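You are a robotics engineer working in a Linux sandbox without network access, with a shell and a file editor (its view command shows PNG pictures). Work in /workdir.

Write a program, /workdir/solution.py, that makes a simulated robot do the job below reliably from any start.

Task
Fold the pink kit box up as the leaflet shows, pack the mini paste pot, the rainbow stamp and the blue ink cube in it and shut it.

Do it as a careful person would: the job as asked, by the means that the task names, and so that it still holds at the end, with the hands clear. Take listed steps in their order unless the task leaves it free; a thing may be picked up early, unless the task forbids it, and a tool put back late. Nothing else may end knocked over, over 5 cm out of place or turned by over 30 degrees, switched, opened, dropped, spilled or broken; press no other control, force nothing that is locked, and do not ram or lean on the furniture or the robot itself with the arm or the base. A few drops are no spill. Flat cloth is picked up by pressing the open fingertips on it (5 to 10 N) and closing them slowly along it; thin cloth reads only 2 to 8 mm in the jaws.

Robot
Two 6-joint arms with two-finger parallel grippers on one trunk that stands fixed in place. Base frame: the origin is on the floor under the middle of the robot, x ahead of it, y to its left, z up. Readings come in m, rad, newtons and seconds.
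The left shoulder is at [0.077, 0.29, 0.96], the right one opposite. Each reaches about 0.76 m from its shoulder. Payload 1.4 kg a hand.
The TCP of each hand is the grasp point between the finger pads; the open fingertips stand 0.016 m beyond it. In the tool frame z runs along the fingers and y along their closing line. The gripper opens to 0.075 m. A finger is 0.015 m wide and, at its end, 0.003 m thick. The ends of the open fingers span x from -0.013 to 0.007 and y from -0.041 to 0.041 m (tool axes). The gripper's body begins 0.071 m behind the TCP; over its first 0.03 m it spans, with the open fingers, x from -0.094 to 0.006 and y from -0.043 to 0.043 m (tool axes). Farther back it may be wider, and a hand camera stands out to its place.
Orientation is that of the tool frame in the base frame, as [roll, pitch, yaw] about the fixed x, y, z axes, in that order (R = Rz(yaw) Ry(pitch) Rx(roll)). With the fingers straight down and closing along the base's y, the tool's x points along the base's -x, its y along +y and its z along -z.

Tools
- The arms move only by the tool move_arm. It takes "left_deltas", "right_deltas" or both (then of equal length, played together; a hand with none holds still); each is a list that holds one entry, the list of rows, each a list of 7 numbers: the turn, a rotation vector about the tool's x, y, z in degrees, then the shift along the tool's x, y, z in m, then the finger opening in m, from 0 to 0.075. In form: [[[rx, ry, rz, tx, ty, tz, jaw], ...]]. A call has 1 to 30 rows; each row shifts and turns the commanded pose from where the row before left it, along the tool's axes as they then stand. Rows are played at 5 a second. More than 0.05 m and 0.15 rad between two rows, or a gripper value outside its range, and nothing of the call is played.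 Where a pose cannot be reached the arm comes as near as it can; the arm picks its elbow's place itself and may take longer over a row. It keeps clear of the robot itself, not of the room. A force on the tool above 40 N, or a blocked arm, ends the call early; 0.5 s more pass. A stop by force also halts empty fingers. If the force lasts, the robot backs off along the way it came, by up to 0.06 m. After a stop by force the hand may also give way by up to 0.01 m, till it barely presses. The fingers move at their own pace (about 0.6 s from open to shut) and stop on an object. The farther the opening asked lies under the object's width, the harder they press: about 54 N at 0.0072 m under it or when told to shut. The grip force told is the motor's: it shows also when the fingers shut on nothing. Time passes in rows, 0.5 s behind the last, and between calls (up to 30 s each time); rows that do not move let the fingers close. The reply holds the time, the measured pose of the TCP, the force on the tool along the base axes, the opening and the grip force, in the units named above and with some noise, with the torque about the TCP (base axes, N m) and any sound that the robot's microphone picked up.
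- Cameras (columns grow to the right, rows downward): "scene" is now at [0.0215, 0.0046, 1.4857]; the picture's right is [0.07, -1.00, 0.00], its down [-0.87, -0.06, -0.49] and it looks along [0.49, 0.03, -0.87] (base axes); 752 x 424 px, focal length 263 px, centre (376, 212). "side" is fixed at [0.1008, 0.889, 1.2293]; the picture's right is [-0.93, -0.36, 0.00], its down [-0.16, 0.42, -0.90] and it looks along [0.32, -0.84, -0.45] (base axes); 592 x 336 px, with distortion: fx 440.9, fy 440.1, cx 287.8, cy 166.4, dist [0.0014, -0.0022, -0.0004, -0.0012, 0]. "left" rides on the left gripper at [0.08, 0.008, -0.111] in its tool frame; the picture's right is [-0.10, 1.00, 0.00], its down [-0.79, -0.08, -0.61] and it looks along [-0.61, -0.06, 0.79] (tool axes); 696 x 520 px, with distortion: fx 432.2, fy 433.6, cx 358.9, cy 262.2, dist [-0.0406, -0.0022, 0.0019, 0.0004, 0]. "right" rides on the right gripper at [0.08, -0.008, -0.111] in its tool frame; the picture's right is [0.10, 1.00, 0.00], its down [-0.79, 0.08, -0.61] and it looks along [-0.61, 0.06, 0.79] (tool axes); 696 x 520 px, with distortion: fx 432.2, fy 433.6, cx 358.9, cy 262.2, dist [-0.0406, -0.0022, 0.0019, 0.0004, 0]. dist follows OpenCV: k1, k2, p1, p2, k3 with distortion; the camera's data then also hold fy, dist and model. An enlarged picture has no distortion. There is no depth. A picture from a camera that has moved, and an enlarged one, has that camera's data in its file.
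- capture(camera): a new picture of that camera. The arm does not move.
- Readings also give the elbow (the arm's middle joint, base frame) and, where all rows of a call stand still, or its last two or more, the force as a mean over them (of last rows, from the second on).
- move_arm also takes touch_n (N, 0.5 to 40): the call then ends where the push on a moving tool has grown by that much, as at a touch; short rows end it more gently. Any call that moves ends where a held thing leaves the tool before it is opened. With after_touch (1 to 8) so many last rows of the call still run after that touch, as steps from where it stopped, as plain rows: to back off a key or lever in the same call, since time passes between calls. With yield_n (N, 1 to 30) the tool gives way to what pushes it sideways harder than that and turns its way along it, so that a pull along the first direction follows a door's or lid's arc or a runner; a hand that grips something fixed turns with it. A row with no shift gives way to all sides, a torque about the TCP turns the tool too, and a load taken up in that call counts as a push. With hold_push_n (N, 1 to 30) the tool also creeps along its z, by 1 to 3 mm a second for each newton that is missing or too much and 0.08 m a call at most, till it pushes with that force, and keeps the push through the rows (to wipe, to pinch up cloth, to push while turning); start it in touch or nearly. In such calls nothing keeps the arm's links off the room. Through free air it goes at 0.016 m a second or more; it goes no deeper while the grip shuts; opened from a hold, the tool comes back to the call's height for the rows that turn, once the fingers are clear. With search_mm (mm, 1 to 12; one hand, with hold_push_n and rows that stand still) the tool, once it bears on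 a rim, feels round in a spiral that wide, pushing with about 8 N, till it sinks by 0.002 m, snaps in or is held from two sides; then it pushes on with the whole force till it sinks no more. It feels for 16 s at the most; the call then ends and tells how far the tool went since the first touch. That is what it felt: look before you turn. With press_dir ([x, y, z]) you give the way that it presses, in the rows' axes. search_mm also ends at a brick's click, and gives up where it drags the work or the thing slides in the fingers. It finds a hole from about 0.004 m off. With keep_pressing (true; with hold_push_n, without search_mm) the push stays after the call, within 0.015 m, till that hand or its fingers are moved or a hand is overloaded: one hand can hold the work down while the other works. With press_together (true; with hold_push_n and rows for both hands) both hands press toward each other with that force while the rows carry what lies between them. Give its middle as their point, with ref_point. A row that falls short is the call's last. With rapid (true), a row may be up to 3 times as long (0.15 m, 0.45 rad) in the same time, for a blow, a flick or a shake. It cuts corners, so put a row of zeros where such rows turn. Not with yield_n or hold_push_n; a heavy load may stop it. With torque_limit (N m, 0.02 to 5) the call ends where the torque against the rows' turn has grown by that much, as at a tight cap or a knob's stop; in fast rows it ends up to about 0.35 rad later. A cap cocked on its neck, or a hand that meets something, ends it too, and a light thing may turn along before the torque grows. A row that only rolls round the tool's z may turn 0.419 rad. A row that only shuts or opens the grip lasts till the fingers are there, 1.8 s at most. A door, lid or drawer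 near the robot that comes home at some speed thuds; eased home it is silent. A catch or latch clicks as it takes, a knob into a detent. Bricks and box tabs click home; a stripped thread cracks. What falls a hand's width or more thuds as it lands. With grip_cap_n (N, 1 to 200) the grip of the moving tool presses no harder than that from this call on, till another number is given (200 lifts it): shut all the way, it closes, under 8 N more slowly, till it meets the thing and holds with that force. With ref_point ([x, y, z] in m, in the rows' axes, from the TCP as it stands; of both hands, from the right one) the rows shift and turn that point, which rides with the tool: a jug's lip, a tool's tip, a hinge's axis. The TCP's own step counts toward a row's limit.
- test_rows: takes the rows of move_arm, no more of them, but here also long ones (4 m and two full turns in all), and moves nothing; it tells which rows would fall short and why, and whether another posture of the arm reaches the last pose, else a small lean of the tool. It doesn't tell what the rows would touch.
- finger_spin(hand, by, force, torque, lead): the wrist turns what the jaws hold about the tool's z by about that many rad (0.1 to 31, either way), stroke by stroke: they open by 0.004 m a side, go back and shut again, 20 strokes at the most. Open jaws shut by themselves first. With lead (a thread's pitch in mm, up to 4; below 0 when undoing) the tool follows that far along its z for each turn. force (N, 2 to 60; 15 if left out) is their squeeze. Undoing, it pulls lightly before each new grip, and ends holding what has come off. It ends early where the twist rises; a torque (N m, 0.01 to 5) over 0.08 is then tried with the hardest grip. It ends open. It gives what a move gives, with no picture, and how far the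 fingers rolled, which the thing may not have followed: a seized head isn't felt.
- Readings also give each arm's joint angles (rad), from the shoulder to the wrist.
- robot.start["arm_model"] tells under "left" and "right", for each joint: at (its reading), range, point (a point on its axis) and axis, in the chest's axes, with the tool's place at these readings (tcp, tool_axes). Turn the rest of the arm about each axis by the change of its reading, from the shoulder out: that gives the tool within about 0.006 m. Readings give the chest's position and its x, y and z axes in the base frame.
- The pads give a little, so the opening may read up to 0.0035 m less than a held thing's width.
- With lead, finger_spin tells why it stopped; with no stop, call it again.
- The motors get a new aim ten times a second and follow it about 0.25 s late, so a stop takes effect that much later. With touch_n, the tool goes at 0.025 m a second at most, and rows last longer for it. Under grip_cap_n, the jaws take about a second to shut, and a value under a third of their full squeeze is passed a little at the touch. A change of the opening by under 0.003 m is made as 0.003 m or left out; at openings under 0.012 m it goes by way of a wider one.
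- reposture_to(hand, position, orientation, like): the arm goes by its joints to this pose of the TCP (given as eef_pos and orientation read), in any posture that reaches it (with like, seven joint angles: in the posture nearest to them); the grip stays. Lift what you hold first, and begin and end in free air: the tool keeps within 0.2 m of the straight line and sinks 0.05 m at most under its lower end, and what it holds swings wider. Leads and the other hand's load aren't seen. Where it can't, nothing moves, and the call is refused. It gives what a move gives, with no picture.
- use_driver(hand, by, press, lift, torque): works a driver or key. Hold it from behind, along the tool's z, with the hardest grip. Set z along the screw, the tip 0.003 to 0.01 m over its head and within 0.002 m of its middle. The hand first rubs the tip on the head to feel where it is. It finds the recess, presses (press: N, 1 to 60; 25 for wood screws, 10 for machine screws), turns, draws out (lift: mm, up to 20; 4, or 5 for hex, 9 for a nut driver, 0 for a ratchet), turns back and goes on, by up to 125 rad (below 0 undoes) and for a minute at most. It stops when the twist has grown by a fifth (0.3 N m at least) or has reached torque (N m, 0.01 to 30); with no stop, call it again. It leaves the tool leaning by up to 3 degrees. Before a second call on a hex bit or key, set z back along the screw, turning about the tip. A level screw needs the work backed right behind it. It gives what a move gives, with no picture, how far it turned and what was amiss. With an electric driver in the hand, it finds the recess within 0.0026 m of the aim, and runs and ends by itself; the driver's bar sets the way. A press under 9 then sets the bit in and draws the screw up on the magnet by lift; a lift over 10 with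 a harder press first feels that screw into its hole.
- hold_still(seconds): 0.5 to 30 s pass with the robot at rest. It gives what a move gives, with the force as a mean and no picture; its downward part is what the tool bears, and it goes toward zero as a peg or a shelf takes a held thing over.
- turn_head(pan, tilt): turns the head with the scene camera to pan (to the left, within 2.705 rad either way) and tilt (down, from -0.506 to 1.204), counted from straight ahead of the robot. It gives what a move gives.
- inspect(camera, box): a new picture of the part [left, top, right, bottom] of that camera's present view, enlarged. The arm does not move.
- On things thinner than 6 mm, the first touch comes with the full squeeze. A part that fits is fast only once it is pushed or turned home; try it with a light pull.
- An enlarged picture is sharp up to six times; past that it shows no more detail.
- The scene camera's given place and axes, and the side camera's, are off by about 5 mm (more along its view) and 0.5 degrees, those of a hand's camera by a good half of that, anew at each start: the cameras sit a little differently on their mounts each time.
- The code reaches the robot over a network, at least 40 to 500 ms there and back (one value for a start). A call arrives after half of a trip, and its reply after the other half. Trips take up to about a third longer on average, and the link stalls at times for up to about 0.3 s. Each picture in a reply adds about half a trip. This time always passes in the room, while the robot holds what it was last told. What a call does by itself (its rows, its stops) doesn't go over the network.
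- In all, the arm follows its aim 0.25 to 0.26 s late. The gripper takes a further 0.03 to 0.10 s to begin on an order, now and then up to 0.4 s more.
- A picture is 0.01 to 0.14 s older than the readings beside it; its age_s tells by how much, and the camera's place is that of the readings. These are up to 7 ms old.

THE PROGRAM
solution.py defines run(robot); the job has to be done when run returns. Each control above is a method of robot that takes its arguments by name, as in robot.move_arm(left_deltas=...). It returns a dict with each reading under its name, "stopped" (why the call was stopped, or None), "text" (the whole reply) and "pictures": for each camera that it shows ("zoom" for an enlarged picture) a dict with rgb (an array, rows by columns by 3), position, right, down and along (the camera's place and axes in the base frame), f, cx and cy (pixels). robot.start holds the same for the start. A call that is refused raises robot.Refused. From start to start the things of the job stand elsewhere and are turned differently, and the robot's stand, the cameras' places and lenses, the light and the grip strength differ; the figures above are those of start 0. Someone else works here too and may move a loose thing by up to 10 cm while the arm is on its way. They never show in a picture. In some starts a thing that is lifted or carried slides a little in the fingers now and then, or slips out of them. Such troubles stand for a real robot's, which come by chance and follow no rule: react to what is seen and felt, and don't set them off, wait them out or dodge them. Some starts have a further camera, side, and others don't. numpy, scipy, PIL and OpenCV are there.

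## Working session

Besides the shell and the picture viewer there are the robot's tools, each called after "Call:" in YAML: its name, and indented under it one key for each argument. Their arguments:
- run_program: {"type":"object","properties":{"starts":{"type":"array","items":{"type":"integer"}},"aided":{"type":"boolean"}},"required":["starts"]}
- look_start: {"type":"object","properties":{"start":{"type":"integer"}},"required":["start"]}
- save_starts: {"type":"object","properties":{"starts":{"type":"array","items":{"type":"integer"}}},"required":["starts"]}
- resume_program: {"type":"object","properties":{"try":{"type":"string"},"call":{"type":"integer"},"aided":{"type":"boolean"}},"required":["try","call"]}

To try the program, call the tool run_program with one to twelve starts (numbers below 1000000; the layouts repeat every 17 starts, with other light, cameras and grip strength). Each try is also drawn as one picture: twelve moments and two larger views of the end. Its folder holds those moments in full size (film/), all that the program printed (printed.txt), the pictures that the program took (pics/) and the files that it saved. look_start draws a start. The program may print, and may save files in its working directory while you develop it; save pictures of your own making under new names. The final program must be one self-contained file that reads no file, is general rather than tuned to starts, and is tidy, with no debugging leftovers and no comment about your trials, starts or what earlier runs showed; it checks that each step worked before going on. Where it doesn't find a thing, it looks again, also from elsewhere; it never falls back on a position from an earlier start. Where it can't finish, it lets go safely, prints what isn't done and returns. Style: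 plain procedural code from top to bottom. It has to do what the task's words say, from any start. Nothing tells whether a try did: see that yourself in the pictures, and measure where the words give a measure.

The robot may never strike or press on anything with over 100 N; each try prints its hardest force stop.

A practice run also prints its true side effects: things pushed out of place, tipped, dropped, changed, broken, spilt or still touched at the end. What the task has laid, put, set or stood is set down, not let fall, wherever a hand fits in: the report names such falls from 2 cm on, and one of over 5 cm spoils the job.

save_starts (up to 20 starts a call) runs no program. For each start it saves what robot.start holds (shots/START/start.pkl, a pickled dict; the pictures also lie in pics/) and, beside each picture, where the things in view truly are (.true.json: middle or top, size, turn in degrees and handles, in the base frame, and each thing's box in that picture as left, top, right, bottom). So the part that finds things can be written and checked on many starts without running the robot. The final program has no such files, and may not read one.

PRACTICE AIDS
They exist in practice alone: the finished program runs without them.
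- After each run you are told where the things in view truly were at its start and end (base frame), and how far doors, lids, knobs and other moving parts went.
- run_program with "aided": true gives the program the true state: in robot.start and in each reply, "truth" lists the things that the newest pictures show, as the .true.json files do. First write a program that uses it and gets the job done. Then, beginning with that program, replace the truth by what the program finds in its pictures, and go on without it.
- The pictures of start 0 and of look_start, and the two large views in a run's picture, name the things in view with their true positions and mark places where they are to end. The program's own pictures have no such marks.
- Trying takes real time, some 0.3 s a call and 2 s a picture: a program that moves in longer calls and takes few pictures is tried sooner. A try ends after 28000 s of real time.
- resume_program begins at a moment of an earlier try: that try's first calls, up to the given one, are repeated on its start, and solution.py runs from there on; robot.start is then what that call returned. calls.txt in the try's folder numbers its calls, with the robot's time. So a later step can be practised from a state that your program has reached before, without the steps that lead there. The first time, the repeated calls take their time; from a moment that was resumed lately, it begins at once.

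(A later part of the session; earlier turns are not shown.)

Call:
run_program:
  starts: [35,36,37,38,40,41,43,45,47]
  aided: true

```text
start 35: the program ran to its end; ended at 1117 s after 624 calls; force stops 0; side effects: none; picture: runs/061_start35/film.png
truly, at the start (base frame, m): pink kit box middle [0.367, 0.16, 0.739], turned -1.0 degrees; mini paste pot middle [0.436, -0.162, 0.752], turned 92.0 degrees; pink kit box inside top [0.367, 0.161, 0.74], turned -1.0 degrees; rainbow stamp middle [0.365, -0.167, 0.749], turned -100.0 degrees; blue ink cube middle [0.226, -0.164, 0.748], turned -133.0 degrees; pink kit box front wall middle [0.366, 0.049, 0.739], turned to -0.0 degrees (shut 90.0, open 0.0); pink kit box left side middle [0.26, 0.161, 0.739], turned to -0.0 degrees (shut 90.0, open 0.0); pink kit box left front ear middle [0.259, 0.049, 0.739], turned to -0.0 degrees (shut 90.0, open 0.0); black project board middle [0.373, 0.171, 0.734], turned -91.0 degrees; pink kit box wall top middle [0.366, 0.021, 0.739], turned to -0.0 degrees (shut 90.0, open 0.0); pink kit box inner wall middle [0.366, -0.007, 0.739], turned to -0.0 degrees (shut 90.0, open 0.0); pink kit box right side middle [0.474, 0.159, 0.739], turned to -0.0 degrees (shut 90.0, open 0.0); pink kit box right front ear middle [0.473, 0.047, 0.739], turned to -0.0 degrees (shut 90.0, open 0.0); pink kit box back wall middle [0.369, 0.27, 0.739], turned to -0.0 degrees (shut 90.0, open 0.0); pink kit box left back ear middle [0.262, 0.271, 0.739], turned to 0.0 degrees (shut 90.0, open 0.0); pink kit box right back ear middle [0.475, 0.269, 0.739], turned to 0.0 degrees (shut 90.0, open 0.0)
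truly, at the end (base frame, m): pink kit box middle [0.382, 0.029, 0.739], turned 5.0 degrees; mini paste pot middle [0.35, -0.001, 0.754], turned 99.0 degrees; pink kit box inside top [0.381, 0.03, 0.74], turned 5.0 degrees; rainbow stamp middle [0.347, 0.062, 0.751], turned -175.0 degrees; blue ink cube middle [0.418, 0.004, 0.75], turned -39.0 degrees; pink kit box wall top middle [0.389, -0.053, 0.791], turned to 85.1 degrees (shut 90.0, open 0.0); pink kit box left front ear middle [0.338, -0.058, 0.765], turned to 89.6 degrees (shut 90.0, open 0.0); pink kit box front wall middle [0.39, -0.055, 0.765], turned to 89.5 degrees (shut 90.0, open 0.0); pink kit box inner wall middle [0.389, -0.05, 0.766], turned to 94.1 degrees (shut 90.0, open 0.0); red ribbon reel middle [0.5, -0.37, 0.739], turned -90.0 degrees; pink kit box lid flap middle [0.389, -0.047, 0.763], turned to 85.6 degrees (shut 90.0, open 0.0); pink kit box right front ear middle [0.441, -0.048, 0.765], turned to 89.6 degrees (shut 90.0, open 0.0); pink kit box left side middle [0.301, 0.022, 0.765], turned to 90.0 degrees (shut 90.0, open 0.0); pink kit box left lid wing middle [0.305, 0.025, 0.767], turned to 92.1 degrees (shut 90.0, open 0.0); black project board middle [0.373, 0.171, 0.734], turned -91.0 degrees; pink kit box lid middle [0.381, 0.035, 0.788], turned to 94.3 degrees (shut 90.0, open 0.0)
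truly, parts that move: pink kit box front wall turns from 90 (shut) to 0 (open) degrees: -0 at the start, -0.1 to 90.7 on the way, 89.5 at the end; pink kit box left side turns from 90 (shut) to 0 (open) degrees: -0 at the start, -3.9 to 144.1 on the way, 90 at the end; pink kit box left front ear turns from 90 (shut) to 0 (open) degrees: -0 at the start, -7.1 to 155 on the way, 89.6 at the end; pink kit box wall top turns from 90 (shut) to 0 (open) degrees: -0 at the start, -0 to 95.4 on the way, 85.1 at the end; pink kit box inner wall turns from 90 (shut) to 0 (open) degrees: -0 at the start, -0 to 107.9 on the way, 94.1 at the end; pink kit box right side turns from 90 (shut) to 0 (open) degrees: -0 at the start, -0 to 144.1 on the way, 89.6 at the end; pink kit box right front ear turns from 90 (shut) to 0 (open) degrees: -0 at the start, -6.6 to 150.4 on the way, 89.6 at the end; pink kit box back wall turns from 90 (shut) to 0 (open) degrees: -0 at the start, -4.6 to 90.5 on the way, 90.5 at the end

start 36: the program ran to its end; ended at 1335 s after 664 calls; force stops 0; side effects: none; picture: runs/061_start36/film.png
truly, at the start (base frame, m): pink kit box middle [0.35, 0.104, 0.739], turned 47.0 degrees; mini paste pot middle [0.586, 0.061, 0.752], turned -40.0 degrees; pink kit box inside top [0.349, 0.105, 0.74], turned 47.0 degrees; rainbow stamp middle [0.41, -0.118, 0.749], turned 60.0 degrees; blue ink cube middle [0.599, -0.055, 0.748], turned 25.0 degrees; pink kit box back wall middle [0.268, 0.179, 0.739], turned to -0.0 degrees (shut 90.0, open 0.0); black project board middle [0.345, 0.115, 0.734], turned -43.0 degrees; pink kit box left front ear middle [0.359, -0.05, 0.739], turned to -0.0 degrees (shut 90.0, open 0.0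); pink kit box left side middle [0.277, 0.025, 0.739], turned to -0.0 degrees (shut 90.0, open 0.0); pink kit box left back ear middle [0.196, 0.1, 0.739], turned to 0.0 degrees (shut 90.0, open 0.0); pink kit box right side middle [0.422, 0.183, 0.739], turned to -0.0 degrees (shut 90.0, open 0.0); pink kit box right back ear middle [0.341, 0.257, 0.739], turned to 0.0 degrees (shut 90.0, open 0.0); pink kit box lid middle [0.19, 0.251, 0.739], turned to 0.0 degrees (shut 90.0, open 0.0); pink kit box front wall middle [0.431, 0.029, 0.739], turned to -0.0 degrees (shut 90.0, open 0.0); pink kit box left lid wing middle [0.12, 0.182, 0.739], turned to 0.0 degrees (shut 90.0, open 0.0); pink kit box wall top middle [0.452, 0.01, 0.739], turned to -0.0 degrees (shut 90.0, open 0.0)
truly, at the end (base frame, m): pink kit box middle [0.38, 0.028, 0.739], turned 5.0 degrees; mini paste pot middle [0.344, 0.06, 0.754], turned -80.0 degrees; pink kit box inside top [0.38, 0.029, 0.74], turned 5.0 degrees; rainbow stamp middle [0.346, -0.007, 0.751], turned 6.0 degrees; blue ink cube middle [0.414, 0.007, 0.75], turned 94.0 degrees; shut purple tin middle [0.085, 0.552, 0.74], turned -33.0 degrees; shut green tin middle [0.164, 0.624, 0.74], turned -40.0 degrees; pink kit box wall top middle [0.388, -0.054, 0.791], turned to 85.5 degrees (shut 90.0, open 0.0); pink kit box left front ear middle [0.336, -0.059, 0.765], turned to 89.6 degrees (shut 90.0, open 0.0); pink kit box front wall middle [0.388, -0.056, 0.765], turned to 89.5 degrees (shut 90.0, open 0.0); pink kit box inner wall middle [0.388, -0.051, 0.766], turned to 93.7 degrees (shut 90.0, open 0.0); pink kit box lid flap middle [0.387, -0.048, 0.763], turned to 86.1 degrees (shut 90.0, open 0.0); shut orange tin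 middle [0.082, 0.636, 0.74], turned -65.0 degrees; pink kit box right front ear middle [0.44, -0.049, 0.765], turned to 89.6 degrees (shut 90.0, open 0.0); pink kit box left side middle [0.3, 0.021, 0.765], turned to 89.5 degrees (shut 90.0, open 0.0); pink kit box left lid wing middle [0.304, 0.023, 0.767], turned to 92.1 degrees (shut 90.0, open 0.0)
truly, parts that move: pink kit box back wall turns from 90 (shut) to 0 (open) degrees: -0 at the start, -2.6 to 90.5 on the way, 90.2 at the end; pink kit box left front ear turns from 90 (shut) to 0 (open) degrees: -0 at the start, -6.4 to 156.3 on the way, 89.6 at the end; pink kit box left side turns from 90 (shut) to 0 (open) degrees: -0 at the start, -0 to 143.3 on the way, 89.5 at the end; pink kit box left back ear turns from 90 (shut) to 0 (open) degrees: 0 at the start, -6.4 to 152.6 on the way, 90 at the end; pink kit box right side turns from 90 (shut) to 0 (open) degrees: -0 at the start, -0 to 144.4 on the way, 89.5 at the end; pink kit box right back ear turns from 90 (shut) to 0 (open) degrees: 0 at the start, -8.1 to 172 on the way, 97.9 at the end; pink kit box lid turns from 90 (shut) to 0 (open) degrees: 0 at the start, -1.5 to 93.9 on the way, 93.9 at the end; pink kit box front wall turns from 90 (shut) to 0 (open) degrees: -0 at the start, -0 to 90.8 on the way, 89.5 at the end

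start 37: the program ran to its end; ended at 1276 s after 651 calls; force stops 0; side effects: none; picture: runs/061_start37/film.png
truly, at the start (base frame, m): pink kit box middle [0.316, 0.126, 0.739], turned 47.0 degrees; mini paste pot middle [0.592, 0.071, 0.752], turned 122.0 degrees; pink kit box inside top [0.315, 0.126, 0.74], turned 47.0 degrees; rainbow stamp middle [0.503, -0.172, 0.749], turned -53.0 degrees; blue ink cube middle [0.369, -0.13, 0.748], turned -122.0 degrees; pink kit box back wall middle [0.235, 0.202, 0.739], turned to -0.0 degrees (shut 90.0, open 0.0); pink kit box left front ear middle [0.323, -0.029, 0.739], turned to -0.0 degrees (shut 90.0, open 0.0); black project board middle [0.311, 0.137, 0.734], turned -43.0 degrees; pink kit box right back ear middle [0.309, 0.279, 0.739], turned to 0.0 degrees (shut 90.0, open 0.0); pink kit box right side middle [0.389, 0.203, 0.739], turned to -0.0 degrees (shut 90.0, open 0.0); pink kit box left back ear middle [0.163, 0.124, 0.739], turned to 0.0 degrees (shut 90.0, open 0.0); pink kit box left side middle [0.242, 0.048, 0.739], turned to -0.0 degrees (shut 90.0, open 0.0); pink kit box lid middle [0.158, 0.275, 0.739], turned to 0.0 degrees (shut 90.0, open 0.0); pink kit box front wall middle [0.396, 0.05, 0.739], turned to -0.0 degrees (shut 90.0, open 0.0); pink kit box right lid wing middle [0.222, 0.349, 0.739], turned to 0.0 degrees (shut 90.0, open 0.0); pink kit box wall top middle [0.417, 0.03, 0.739], turned to -0.0 degrees (shut 90.0, open 0.0)
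truly, at the end (base frame, m): pink kit box middle [0.381, 0.028, 0.739], turned 5.0 degrees; mini paste pot middle [0.408, 0.069, 0.754], turned 172.0 degrees; rainbow stamp middle [0.354, -0.003, 0.751], turned 6.0 degrees; blue ink cube middle [0.421, 0.004, 0.75], turned -86.0 degrees; shut purple tin middle [0.085, 0.552, 0.74], turned -33.0 degrees; shut green tin middle [0.164, 0.624, 0.74], turned -40.0 degrees; pink kit box wall top middle [0.388, -0.054, 0.791], turned to 82.2 degrees (shut 90.0, open 0.0); pink kit box front wall middle [0.389, -0.056, 0.765], turned to 89.5 degrees (shut 90.0, open 0.0); pink kit box inner wall middle [0.388, -0.051, 0.766], turned to 96.9 degrees (shut 90.0, open 0.0); pink kit box lid flap middle [0.388, -0.048, 0.763], turned to 85.6 degrees (shut 90.0, open 0.0); shut orange tin middle [0.082, 0.636, 0.74], turned -65.0 degrees; pink kit box right front ear middle [0.44, -0.049, 0.765], turned to 89.6 degrees (shut 90.0, open 0.0); pink kit box left side middle [0.3, 0.021, 0.765], turned to 89.8 degrees (shut 90.0, open 0.0); pink kit box left lid wing middle [0.304, 0.024, 0.767], turned to 92.6 degrees (shut 90.0, open 0.0); pink kit box lid middle [0.38, 0.034, 0.788], turned to 94.3 degrees (shut 90.0, open 0.0); black project board middle [0.311, 0.137, 0.734], turned -43.0 degrees
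truly, parts that move: pink kit box back wall turns from 90 (shut) to 0 (open) degrees: -0 at the start, -10.9 to 90.5 on the way, 87.8 at the end; pink kit box left front ear turns from 90 (shut) to 0 (open) degrees: -0 at the start, -7.1 to 155.1 on the way, 89.6 at the end; pink kit box right back ear turns from 90 (shut) to 0 (open) degrees: 0 at the start, -7.9 to 154.7 on the way, 89.5 at the end; pink kit box right side turns from 90 (shut) to 0 (open) degrees: -0 at the start, -0 to 144.2 on the way, 89.5 at the end; pink kit box left back ear turns from 90 (shut) to 0 (open) degrees: 0 at the start, -7.7 to 172 on the way, 89.7 at the end; pink kit box left side turns from 90 (shut) to 0 (open) degrees: -0 at the start, -0 to 144.1 on the way, 89.8 at the end; pink kit box lid turns from 90 (shut) to 0 (open) degrees: 0 at the start, -1.5 to 94.3 on the way, 94.3 at the end; pink kit box front wall turns from 90 (shut) to 0 (open) degrees: -0 at the start, -0 to 90.7 on the way, 89.5 at the end

start 38: the program ran to its end; ended at 1558 s after 686 calls; force stops 0; side effects: none; picture: runs/061_start38/film.png
truly, at the start (base frame, m): pink kit box middle [0.399, 0.065, 0.739], turned 45.0 degrees; mini paste pot middle [0.537, -0.179, 0.752], turned 156.0 degrees; pink kit box inside top [0.398, 0.066, 0.74], turned 45.0 degrees; rainbow stamp middle [0.441, -0.163, 0.749], turned 101.0 degrees; blue ink cube middle [0.679, -0.023, 0.748], turned 138.0 degrees; pink kit box back wall middle [0.321, 0.144, 0.739], turned to -0.0 degrees (shut 90.0, open 0.0); pink kit box left back ear middle [0.246, 0.068, 0.739], turned to 0.0 degrees (shut 90.0, open 0.0); black project board middle [0.395, 0.077, 0.734], turned -45.0 degrees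; pink kit box left side middle [0.323, -0.01, 0.739], turned to -0.0 degrees (shut 90.0, open 0.0); pink kit box right back ear middle [0.397, 0.218, 0.739], turned to 0.0 degrees (shut 90.0, open 0.0); pink kit box lid middle [0.246, 0.219, 0.739], turned to 0.0 degrees (shut 90.0, open 0.0); pink kit box left lid wing middle [0.173, 0.153, 0.739], turned to 0.0 degrees (shut 90.0, open 0.0); pink kit box right side middle [0.475, 0.141, 0.739], turned to -0.0 degrees (shut 90.0, open 0.0); pink kit box right lid wing middle [0.312, 0.291, 0.739], turned to 0.0 degrees (shut 90.0, open 0.0); pink kit box front wall middle [0.478, -0.013, 0.739], turned to -0.0 degrees (shut 90.0, open 0.0); pink kit box left front ear middle [0.402, -0.089, 0.739], turned to -0.0 degrees (shut 90.0, open 0.0)
truly, at the end (base frame, m): pink kit box middle [0.379, 0.03, 0.739], turned 6.0 degrees; mini paste pot middle [0.35, -0.007, 0.754], turned -155.0 degrees; pink kit box inside top [0.379, 0.031, 0.74], turned 6.0 degrees; rainbow stamp middle [0.345, 0.062, 0.751], turned -174.0 degrees; shut purple tin middle [0.085, 0.552, 0.74], turned -33.0 degrees; shut green tin middle [0.164, 0.624, 0.74], turned -40.0 degrees; pink kit box wall top middle [0.387, -0.052, 0.791], turned to 87.9 degrees (shut 90.0, open 0.0); pink kit box left front ear middle [0.336, -0.057, 0.765], turned to 89.6 degrees (shut 90.0, open 0.0); pink kit box front wall middle [0.387, -0.055, 0.765], turned to 89.5 degrees (shut 90.0, open 0.0); pink kit box inner wall middle [0.387, -0.05, 0.766], turned to 91.3 degrees (shut 90.0, open 0.0); pink kit box lid flap middle [0.387, -0.046, 0.763], turned to 86.3 degrees (shut 90.0, open 0.0); shut orange tin middle [0.082, 0.636, 0.74], turned -65.0 degrees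; pink kit box left side middle [0.298, 0.022, 0.765], turned to 89.8 degrees (shut 90.0, open 0.0); pink kit box left lid wing middle [0.303, 0.024, 0.767], turned to 92.7 degrees (shut 90.0, open 0.0); pink kit box lid middle [0.379, 0.035, 0.788], turned to 93.7 degrees (shut 90.0, open 0.0); box leaflet middle [0.606, 0.355, 0.863], turned -49.0 degrees
truly, parts that move: pink kit box back wall turns from 90 (shut) to 0 (open) degrees: -0 at the start, -7.8 to 90.7 on the way, 88.5 at the end; pink kit box left back ear turns from 90 (shut) to 0 (open) degrees: 0 at the start, -7.1 to 151.9 on the way, 89.5 at the end; pink kit box left side turns from 90 (shut) to 0 (open) degrees: -0 at the start, -0 to 143.7 on the way, 89.8 at the end; pink kit box right back ear turns from 90 (shut) to 0 (open) degrees: 0 at the start, -7.7 to 172 on the way, 99.3 at the end; pink kit box lid turns from 90 (shut) to 0 (open) degrees: 0 at the start, -2.1 to 93.7 on the way, 93.7 at the end; pink kit box left lid wing turns from 90 (shut) to 0 (open) degrees: 0 at the start, -1 to 160.3 on the way, 92.7 at the end; pink kit box right side turns from 90 (shut) to 0 (open) degrees: -0 at the start, -0 to 144.2 on the way, 89.5 at the end; pink kit box right lid wing turns from 90 (shut) to 0 (open) degrees: 0 at the start, 0 to 160.6 on the way, 92.7 at the end

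start 40: the program ran to its end; ended at 1258 s after 639 calls; force stops 0; side effects: none; picture: runs/061_start40/film.png
truly, at the start (base frame, m): pink kit box middle [0.474, 0.143, 0.739], turned 0.0 degrees; mini paste pot middle [0.476, -0.184, 0.752], turned -13.0 degrees; pink kit box inside top [0.474, 0.144, 0.74], turned 0.0 degrees; rainbow stamp middle [0.497, -0.093, 0.749], turned 71.0 degrees; blue ink cube middle [0.606, -0.19, 0.748], turned 113.0 degrees; pink kit box left side middle [0.366, 0.144, 0.739], turned to -0.0 degrees (shut 90.0, open 0.0); pink kit box left front ear middle [0.366, 0.033, 0.739], turned to -0.0 degrees (shut 90.0, open 0.0); pink kit box left back ear middle [0.368, 0.254, 0.739], turned to 0.0 degrees (shut 90.0, open 0.0); pink kit box inner wall middle [0.472, -0.024, 0.739], turned to -0.0 degrees (shut 90.0, open 0.0); pink kit box wall top middle [0.472, 0.004, 0.739], turned to -0.0 degrees (shut 90.0, open 0.0); black project board middle [0.479, 0.154, 0.734], turned -90.0 degrees; pink kit box front wall middle [0.473, 0.032, 0.739], turned to -0.0 degrees (shut 90.0, open 0.0); pink kit box back wall middle [0.474, 0.254, 0.739], turned to -0.0 degrees (shut 90.0, open 0.0); pink kit box left lid wing middle [0.377, 0.365, 0.739], turned to 0.0 degrees (shut 90.0, open 0.0); pink kit box right side middle [0.581, 0.142, 0.739], turned to -0.0 degrees (shut 90.0, open 0.0); pink kit box lid middle [0.475, 0.361, 0.739], turned to 0.0 degrees (shut 90.0, open 0.0)
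truly, at the end (base frame, m): pink kit box middle [0.381, 0.029, 0.739], turned 5.0 degrees; mini paste pot middle [0.348, 0.059, 0.754], turned -98.0 degrees; pink kit box inside top [0.381, 0.031, 0.74], turned 5.0 degrees; rainbow stamp middle [0.351, -0.004, 0.751], turned 5.0 degrees; blue ink cube middle [0.417, 0.004, 0.75], turned 95.0 degrees; pink kit box wall top middle [0.388, -0.053, 0.791], turned to 86.7 degrees (shut 90.0, open 0.0); pink kit box left front ear middle [0.336, -0.057, 0.765], turned to 89.6 degrees (shut 90.0, open 0.0); pink kit box front wall middle [0.388, -0.055, 0.765], turned to 89.5 degrees (shut 90.0, open 0.0); pink kit box inner wall middle [0.388, -0.05, 0.766], turned to 92.5 degrees (shut 90.0, open 0.0); pink kit box lid flap middle [0.388, -0.047, 0.763], turned to 85.7 degrees (shut 90.0, open 0.0); pink kit box right front ear middle [0.44, -0.048, 0.765], turned to 89.6 degrees (shut 90.0, open 0.0); pink kit box left side middle [0.3, 0.022, 0.765], turned to 89.6 degrees (shut 90.0, open 0.0); pink kit box left lid wing middle [0.305, 0.025, 0.767], turned to 92.9 degrees (shut 90.0, open 0.0); pink kit box lid middle [0.381, 0.035, 0.788], turned to 94.2 degrees (shut 90.0, open 0.0); pink kit box left back ear middle [0.321, 0.107, 0.765], turned to 89.5 degrees (shut 90.0, open 0.0); red ribbon reel middle [0.6, -0.37, 0.739], turned -90.0 degrees
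truly, parts that move: pink kit box left side turns from 90 (shut) to 0 (open) degrees: -0 at the start, -0 to 143.5 on the way, 89.6 at the end; pink kit box left front ear turns from 90 (shut) to 0 (open) degrees: -0 at the start, -6.4 to 158.6 on the way, 89.6 at the end; pink kit box left back ear turns from 90 (shut) to 0 (open) degrees: 0 at the start, -6.5 to 151.5 on the way, 89.5 at the end; pink kit box inner wall turns from 90 (shut) to 0 (open) degrees: -0 at the start, -0 to 107.2 on the way, 92.5 at the end; pink kit box wall top turns from 90 (shut) to 0 (open) degrees: -0 at the start, -0 to 99.2 on the way, 86.7 at the end; pink kit box front wall turns from 90 (shut) to 0 (open) degrees: -0 at the start, -0 to 90.8 on the way, 89.5 at the end; pink kit box back wall turns from 90 (shut) to 0 (open) degrees: -0 at the start, -9.7 to 90.5 on the way, 90.5 at the end; pink kit box left lid wing turns from 90 (shut) to 0 (open) degrees: 0 at the start, -1 to 160.3 on the way, 92.9 at the end

start 41: the program ran to its end; ended at 86 s after 31 calls; force stops 0; side effects: none; picture: runs/061_start41/film.png
truly, at the start (base frame, m): pink kit box middle [0.363, 0.152, 0.739], turned -4.0 degrees; mini paste pot middle [0.282, -0.278, 0.752], turned -75.0 degrees; pink kit box inside top [0.363, 0.153, 0.74], turned -4.0 degrees; rainbow stamp middle [0.345, -0.205, 0.749], turned 107.0 degrees; blue ink cube middle [0.22, -0.165, 0.745], turned -40.0 degrees; pink kit box front wall middle [0.356, 0.042, 0.739], turned to -0.0 degrees (shut 90.0, open 0.0); pink kit box wall top middle [0.354, 0.013, 0.739], turned to 0.0 degrees (shut 90.0, open 0.0); black project board middle [0.385, 0.106, 0.734], turned -89.0 degrees; pink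 kit box left front ear middle [0.249, 0.048, 0.739], turned to -0.0 degrees (shut 90.0, open 0.0); pink kit box left side middle [0.257, 0.16, 0.739], turned to -0.0 degrees (shut 90.0, open 0.0); pink kit box inner wall middle [0.352, -0.015, 0.739], turned to 0.0 degrees (shut 90.0, open 0.0); pink kit box right front ear middle [0.462, 0.033, 0.739], turned to -0.0 degrees (shut 90.0, open 0.0); pink kit box right side middle [0.47, 0.145, 0.739], turned to -0.0 degrees (shut 90.0, open 0.0); pink kit box back wall middle [0.371, 0.263, 0.739], turned to -0.0 degrees (shut 90.0, open 0.0); pink kit box left back ear middle [0.265, 0.269, 0.739], turned to 0.0 degrees (shut 90.0, open 0.0); red ribbon reel middle [0.5, -0.37, 0.739], turned -90.0 degrees
truly, at the end (base frame, m): pink kit box middle [0.363, 0.152, 0.739], turned -4.0 degrees; mini paste pot middle [0.282, -0.278, 0.752], turned -75.0 degrees; pink kit box inside top [0.363, 0.153, 0.74], turned -4.0 degrees; rainbow stamp middle [0.345, -0.205, 0.749], turned 107.0 degrees; blue ink cube middle [0.22, -0.165, 0.745], turned -40.0 degrees; pink kit box left back ear middle [0.265, 0.269, 0.739], turned to 0.0 degrees (shut 90.0, open 0.0); pink kit box left lid wing middle [0.281, 0.38, 0.739], turned to 0.0 degrees (shut 90.0, open 0.0); pink kit box left side middle [0.257, 0.16, 0.739], turned to -0.0 degrees (shut 90.0, open 0.0); pink kit box back wall middle [0.371, 0.263, 0.739], turned to -0.0 degrees (shut 90.0, open 0.0); pink kit box lid middle [0.379, 0.369, 0.739], turned to 0.0 degrees (shut 90.0, open 0.0); pink kit box left front ear middle [0.249, 0.048, 0.739], turned to -0.0 degrees (shut 90.0, open 0.0); black project board middle [0.385, 0.106, 0.734], turned -89.0 degrees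; pink kit box lid flap middle [0.386, 0.472, 0.739], turned to 0.0 degrees (shut 90.0, open 0.0); pink kit box right back ear middle [0.478, 0.254, 0.739], turned to 0.0 degrees (shut 90.0, open 0.0); pink kit box right lid wing middle [0.477, 0.366, 0.739], turned to 0.0 degrees (shut 90.0, open 0.0); pink kit box front wall middle [0.356, 0.042, 0.739], turned to -0.0 degrees (shut 90.0, open 0.0)
truly, parts that move: pink kit box front wall turns from 90 (shut) to 0 (open) degrees: -0 at the start, -0 to -0 on the way, -0 at the end; pink kit box wall top turns from 90 (shut) to 0 (open) degrees: 0 at the start, 0 to 0 on the way, 0 at the end; pink kit box left front ear turns from 90 (shut) to 0 (open) degrees: -0 at the start, -0 to -0 on the way, -0 at the end; pink kit box left side turns from 90 (shut) to 0 (open) degrees: -0 at the start, -0 to -0 on the way, -0 at the end; pink kit box inner wall turns from 90 (shut) to 0 (open) degrees: 0 at the start, 0 to 0 on the way, 0 at the end; pink kit box right front ear turns from 90 (shut) to 0 (open) degrees: -0 at the start, -0 to -0 on the way, -0 at the end; pink kit box right side turns from 90 (shut) to 0 (open) degrees: -0 at the start, -0 to -0 on the way, -0 at the end; pink kit box back wall turns from 90 (shut) to 0 (open) degrees: -0 at the start, -0 to -0 on the way, -0 at the end

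start 43: the program ran to its end; ended at 1413 s after 745 calls; force stops 0; side effects: none; picture: runs/061_start43/film.png
truly, at the start (base frame, m): pink kit box middle [0.376, 0.114, 0.739], turned -3.0 degrees; mini paste pot middle [0.548, -0.171, 0.749], turned 123.0 degrees; pink kit box inside top [0.376, 0.115, 0.74], turned -3.0 degrees; rainbow stamp middle [0.556, -0.242, 0.745], turned -72.0 degrees; blue ink cube middle [0.275, -0.291, 0.748], turned 90.0 degrees; pink kit box left front ear middle [0.263, 0.008, 0.739], turned to -0.0 degrees (shut 90.0, open 0.0); pink kit box left side middle [0.269, 0.119, 0.739], turned to -0.0 degrees (shut 90.0, open 0.0); pink kit box front wall middle [0.37, 0.003, 0.739], turned to -0.0 degrees (shut 90.0, open 0.0); black project board middle [0.37, 0.075, 0.734], turned -88.0 degrees; pink kit box wall top middle [0.369, -0.025, 0.739], turned to 0.0 degrees (shut 90.0, open 0.0); pink kit box inner wall middle [0.367, -0.053, 0.739], turned to 0.0 degrees (shut 90.0, open 0.0); pink kit box left back ear middle [0.275, 0.229, 0.739], turned to 0.0 degrees (shut 90.0, open 0.0); pink kit box right front ear middle [0.477, -0.003, 0.739], turned to -0.0 degrees (shut 90.0, open 0.0); pink kit box back wall middle [0.382, 0.224, 0.739], turned to -0.0 degrees (shut 90.0, open 0.0); pink kit box right side middle [0.483, 0.108, 0.739], turned to -0.0 degrees (shut 90.0, open 0.0); pink kit box right back ear middle [0.488, 0.218, 0.739], turned to 0.0 degrees (shut 90.0, open 0.0)
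truly, at the end (base frame, m): pink kit box middle [0.38, 0.028, 0.739], turned 5.0 degrees; mini paste pot middle [0.335, 0.058, 0.754], turned 131.0 degrees; pink kit box inside top [0.38, 0.029, 0.74], turned 5.0 degrees; rainbow stamp middle [0.414, 0.003, 0.751], turned -86.0 degrees; blue ink cube middle [0.352, -0.004, 0.75], turned 5.0 degrees; pink kit box wall top middle [0.387, -0.055, 0.791], turned to 84.8 degrees (shut 90.0, open 0.0); pink kit box left front ear middle [0.336, -0.059, 0.765], turned to 89.6 degrees (shut 90.0, open 0.0); pink kit box front wall middle [0.388, -0.057, 0.765], turned to 89.5 degrees (shut 90.0, open 0.0); pink kit box inner wall middle [0.387, -0.052, 0.766], turned to 94.3 degrees (shut 90.0, open 0.0); pink kit box lid flap middle [0.387, -0.049, 0.763], turned to 86.2 degrees (shut 90.0, open 0.0); pink kit box right front ear middle [0.439, -0.05, 0.765], turned to 89.6 degrees (shut 90.0, open 0.0); red ribbon reel middle [0.5, -0.42, 0.739], turned -90.0 degrees; shut purple tin middle [0.5, 0.58, 0.74], turned -78.0 degrees; pink kit box left side middle [0.299, 0.02, 0.765], turned to 89.5 degrees (shut 90.0, open 0.0); pink kit box left lid wing middle [0.304, 0.023, 0.767], turned to 93.0 degrees (shut 90.0, open 0.0); pink kit box lid middle [0.38, 0.033, 0.788], turned to 93.8 degrees (shut 90.0, open 0.0)
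truly, parts that move: pink kit box left front ear turns from 90 (shut) to 0 (open) degrees: -0 at the start, -6.8 to 160.5 on the way, 89.6 at the end; pink kit box left side turns from 90 (shut) to 0 (open) degrees: -0 at the start, -4.3 to 143.9 on the way, 89.5 at the end; pink kit box front wall turns from 90 (shut) to 0 (open) degrees: -0 at the start, -0 to 90.9 on the way, 89.5 at the end; pink kit box wall top turns from 90 (shut) to 0 (open) degrees: 0 at the start, 0 to 94.6 on the way, 84.8 at the end; pink kit box inner wall turns from 90 (shut) to 0 (open) degrees: 0 at the start, 0 to 106.7 on the way, 94.3 at the end; pink kit box left back ear turns from 90 (shut) to 0 (open) degrees: 0 at the start, -7.1 to 151.3 on the way, 90 at the end; pink kit box right front ear turns from 90 (shut) to 0 (open) degrees: -0 at the start, -6.6 to 152.3 on the way, 89.6 at the end; pink kit box back wall turns from 90 (shut) to 0 (open) degrees: -0 at the start, -15.3 to 90.5 on the way, 90.5 at the end

start 45: the program ran to its end; ended at 1755 s after 742 calls; force stops 0; side effects: none; picture: runs/061_start45/film.png
truly, at the start (base frame, m): pink kit box middle [0.469, 0.011, 0.739], turned 2.0 degrees; mini paste pot middle [0.448, -0.245, 0.752], turned -18.0 degrees; pink kit box inside top [0.469, 0.012, 0.74], turned 2.0 degrees; rainbow stamp middle [0.382, -0.318, 0.749], turned 5.0 degrees; blue ink cube middle [0.657, -0.296, 0.746], turned 145.0 degrees; pink kit box left side middle [0.362, 0.007, 0.739], turned to -0.0 degrees (shut 90.0, open 0.0); pink kit box left back ear middle [0.359, 0.117, 0.739], turned to 0.0 degrees (shut 90.0, open 0.0); pink kit box left front ear middle [0.367, -0.104, 0.739], turned to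 -0.0 degrees (shut 90.0, open 0.0); pink kit box inner wall middle [0.476, -0.156, 0.739], turned to 0.0 degrees (shut 90.0, open 0.0); black project board middle [0.474, 0.023, 0.734], turned -88.0 degrees; pink kit box back wall middle [0.465, 0.122, 0.739], turned to -0.0 degrees (shut 90.0, open 0.0); pink kit box left lid wing middle [0.363, 0.229, 0.739], turned to 0.0 degrees (shut 90.0, open 0.0); pink kit box wall top middle [0.475, -0.128, 0.739], turned to -0.0 degrees (shut 90.0, open 0.0); pink kit box front wall middle [0.474, -0.099, 0.739], turned to -0.0 degrees (shut 90.0, open 0.0); pink kit box lid middle [0.461, 0.229, 0.739], turned to 0.0 degrees (shut 90.0, open 0.0); pink kit box right side middle [0.576, 0.015, 0.739], turned to -0.0 degrees (shut 90.0, open 0.0)
truly, at the end (base frame, m): pink kit box middle [0.38, 0.029, 0.739], turned 6.0 degrees; mini paste pot middle [0.343, 0.061, 0.754], turned -105.0 degrees; pink kit box inside top [0.379, 0.03, 0.74], turned 6.0 degrees; rainbow stamp middle [0.354, -0.003, 0.751], turned 6.0 degrees; blue ink cube middle [0.415, 0.013, 0.75], turned -89.0 degrees; pink kit box wall top middle [0.388, -0.053, 0.791], turned to 86.3 degrees (shut 90.0, open 0.0); pink kit box left front ear middle [0.336, -0.058, 0.765], turned to 89.6 degrees (shut 90.0, open 0.0); pink kit box front wall middle [0.388, -0.055, 0.765], turned to 89.5 degrees (shut 90.0, open 0.0); pink kit box inner wall middle [0.387, -0.05, 0.766], turned to 92.9 degrees (shut 90.0, open 0.0); pink kit box lid flap middle [0.387, -0.047, 0.763], turned to 86.2 degrees (shut 90.0, open 0.0); pink kit box right front ear middle [0.439, -0.048, 0.765], turned to 89.6 degrees (shut 90.0, open 0.0); pink kit box left side middle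 [0.299, 0.021, 0.765], turned to 89.8 degrees (shut 90.0, open 0.0); pink kit box left lid wing middle [0.303, 0.024, 0.767], turned to 93.2 degrees (shut 90.0, open 0.0); pink kit box lid middle [0.379, 0.034, 0.788], turned to 93.8 degrees (shut 90.0, open 0.0); pink kit box left back ear middle [0.318, 0.106, 0.765], turned to 89.5 degrees (shut 90.0, open 0.0); pink kit box back wall middle [0.371, 0.114, 0.765], turned to 88.4 degrees (shut 90.0, open 0.0)
truly, parts that move: pink kit box left side turns from 90 (shut) to 0 (open) degrees: -0 at the start, -0 to 144 on the way, 89.8 at the end; pink kit box left back ear turns from 90 (shut) to 0 (open) degrees: 0 at the start, -7.3 to 151.8 on the way, 89.5 at the end; pink kit box left front ear turns from 90 (shut) to 0 (open) degrees: -0 at the start, -6.8 to 158 on the way, 89.6 at the end; pink kit box inner wall turns from 90 (shut) to 0 (open) degrees: 0 at the start, 0 to 107.7 on the way, 92.9 at the end; pink kit box back wall turns from 90 (shut) to 0 (open) degrees: -0 at the start, -32.9 to 90.5 on the way, 88.4 at the end; pink kit box left lid wing turns from 90 (shut) to 0 (open) degrees: 0 at the start, -0.7 to 161.6 on the way, 93.2 at the end; pink kit box wall top turns from 90 (shut) to 0 (open) degrees: -0 at the start, -0 to 99.5 on the way, 86.3 at the end; pink kit box front wall turns from 90 (shut) to 0 (open) degrees: -0 at the start, -0.1 to 90.8 on the way, 89.5 at the end

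start 47: the program ran to its end; ended at 1320 s after 673 calls; force stops 0; side effects: none; picture: runs/061_start47/film.png
truly, at the start (base frame, m): pink kit box middle [0.353, 0.19, 0.739], turned 44.0 degrees; mini paste pot middle [0.584, -0.044, 0.752], turned -1.0 degrees; pink kit box inside top [0.352, 0.191, 0.74], turned 44.0 degrees; rainbow stamp middle [0.49, -0.004, 0.749], turned 138.0 degrees; blue ink cube middle [0.39, -0.069, 0.748], turned -17.0 degrees; pink kit box left front ear middle [0.353, 0.036, 0.739], turned to -0.0 degrees (shut 90.0, open 0.0); pink kit box left side middle [0.276, 0.116, 0.739], turned to -0.0 degrees (shut 90.0, open 0.0); black project board middle [0.349, 0.202, 0.734], turned -46.0 degrees; pink kit box left back ear middle [0.2, 0.195, 0.739], turned to 0.0 degrees (shut 90.0, open 0.0); pink kit box back wall middle [0.276, 0.27, 0.739], turned to -0.0 degrees (shut 90.0, open 0.0); pink kit box inner wall middle [0.469, 0.07, 0.739], turned to -0.0 degrees (shut 90.0, open 0.0); pink kit box wall top middle [0.449, 0.09, 0.739], turned to -0.0 degrees (shut 90.0, open 0.0); pink kit box front wall middle [0.43, 0.11, 0.739], turned to -0.0 degrees (shut 90.0, open 0.0); pink kit box right side middle [0.43, 0.264, 0.739], turned to -0.0 degrees (shut 90.0, open 0.0); pink kit box right back ear middle [0.354, 0.343, 0.739], turned to 0.0 degrees (shut 90.0, open 0.0); pink kit box left lid wing middle [0.129, 0.282, 0.739], turned to 0.0 degrees (shut 90.0, open 0.0)
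truly, at the end (base frame, m): pink kit box middle [0.386, 0.03, 0.739], turned 5.0 degrees; mini paste pot middle [0.415, 0.001, 0.754], turned -40.0 degrees; pink kit box inside top [0.386, 0.031, 0.74], turned 5.0 degrees; rainbow stamp middle [0.353, -0.004, 0.751], turned 5.0 degrees; blue ink cube middle [0.416, 0.069, 0.75], turned 90.0 degrees; pink kit box wall top middle [0.393, -0.052, 0.791], turned to 88.3 degrees (shut 90.0, open 0.0); pink kit box left front ear middle [0.341, -0.057, 0.765], turned to 89.6 degrees (shut 90.0, open 0.0); pink kit box front wall middle [0.393, -0.055, 0.765], turned to 89.5 degrees (shut 90.0, open 0.0); pink kit box inner wall middle [0.393, -0.049, 0.766], turned to 90.9 degrees (shut 90.0, open 0.0); pink kit box lid flap middle [0.393, -0.046, 0.763], turned to 85.6 degrees (shut 90.0, open 0.0); black project board middle [0.349, 0.201, 0.734], turned -46.0 degrees; pink kit box right front ear middle [0.445, -0.048, 0.765], turned to 89.6 degrees (shut 90.0, open 0.0); shut green tin middle [0.164, 0.694, 0.74], turned -40.0 degrees; pink kit box left side middle [0.305, 0.023, 0.765], turned to 89.8 degrees (shut 90.0, open 0.0); pink kit box left lid wing middle [0.309, 0.026, 0.767], turned to 91.9 degrees (shut 90.0, open 0.0); pink kit box lid middle [0.385, 0.035, 0.788], turned to 94.3 degrees (shut 90.0, open 0.0)
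truly, parts that move: pink kit box left front ear turns from 90 (shut) to 0 (open) degrees: -0 at the start, -6.4 to 157.6 on the way, 89.6 at the end; pink kit box left side turns from 90 (shut) to 0 (open) degrees: -0 at the start, -0 to 143.7 on the way, 89.8 at the end; pink kit box left back ear turns from 90 (shut) to 0 (open) degrees: 0 at the start, -6.9 to 172 on the way, 101.4 at the end; pink kit box back wall turns from 90 (shut) to 0 (open) degrees: -0 at the start, -9.3 to 90.5 on the way, 90.5 at the end; pink kit box inner wall turns from 90 (shut) to 0 (open) degrees: -0 at the start, -0 to 103 on the way, 90.9 at the end; pink kit box wall top turns from 90 (shut) to 0 (open) degrees: -0 at the start, -0 to 102 on the way, 88.3 at the end; pink kit box front wall turns from 90 (shut) to 0 (open) degrees: -0 at the start, -0 to 90.6 on the way, 89.5 at the end; pink kit box right side turns from 90 (shut) to 0 (open) degrees: -0 at the start, -0 to 144.2 on the way, 89.5 at the end
```

```bash
cd /workdir; ls; wc -l dev/*.py; cat runs/061_start41/printed.txt | tail -30; echo ----; tail -30 data/log_h7.txt
```

```text
__pycache__
alltruth.py
data
dev
dev_ctx11
dev_ctx3
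dev_ctx6
dev_ctx7
geo.py
lg.sh
mk.sh
off.sh
pics
rp.sh
runs
shots
solution.py
start0
state
v.sh
   164 dev/act.py
    39 dev/base0.py
    28 dev/cal.py
    60 dev/cal0.py
    22 dev/cam.py
   118 dev/core.py
   135 dev/ctl.py
   109 dev/dbg.py
     5 dev/dumps.py
     8 dev/ed.py
    41 dev/fitcol.py
   146 dev/geo.py
   181 dev/job1.py
    60 dev/job2.py
    81 dev/job3.py
    56 dev/job4.py
    88 dev/job5.py
    28 dev/kin.py
    15 dev/plot.py
   157 dev/see.py
     8 dev/shots.py
   102 dev/things.py
    58 dev/vis0.py
    28 dev/vt.py
  1737 total
----
cal left 0.07
cal left 0.274
cal left 0.435
cal left 0.712
cal left 0.765
cal left 0.826
cal left 0.846
cal left 0.81
cal left 0.952
cal left 0.937
cal left 0.999
TROUBLE left hand out of reach, approached as far as the arm can: row 1 (row 1: the arm would meet the robot's body; short by 0.005 m and 0.07 rad) ['<lambda>', 'begin', 'calibrate', 'rest', 'travel', 'swing', 'run_joints', 'send', 'play']
OK trouble 31  67s
```

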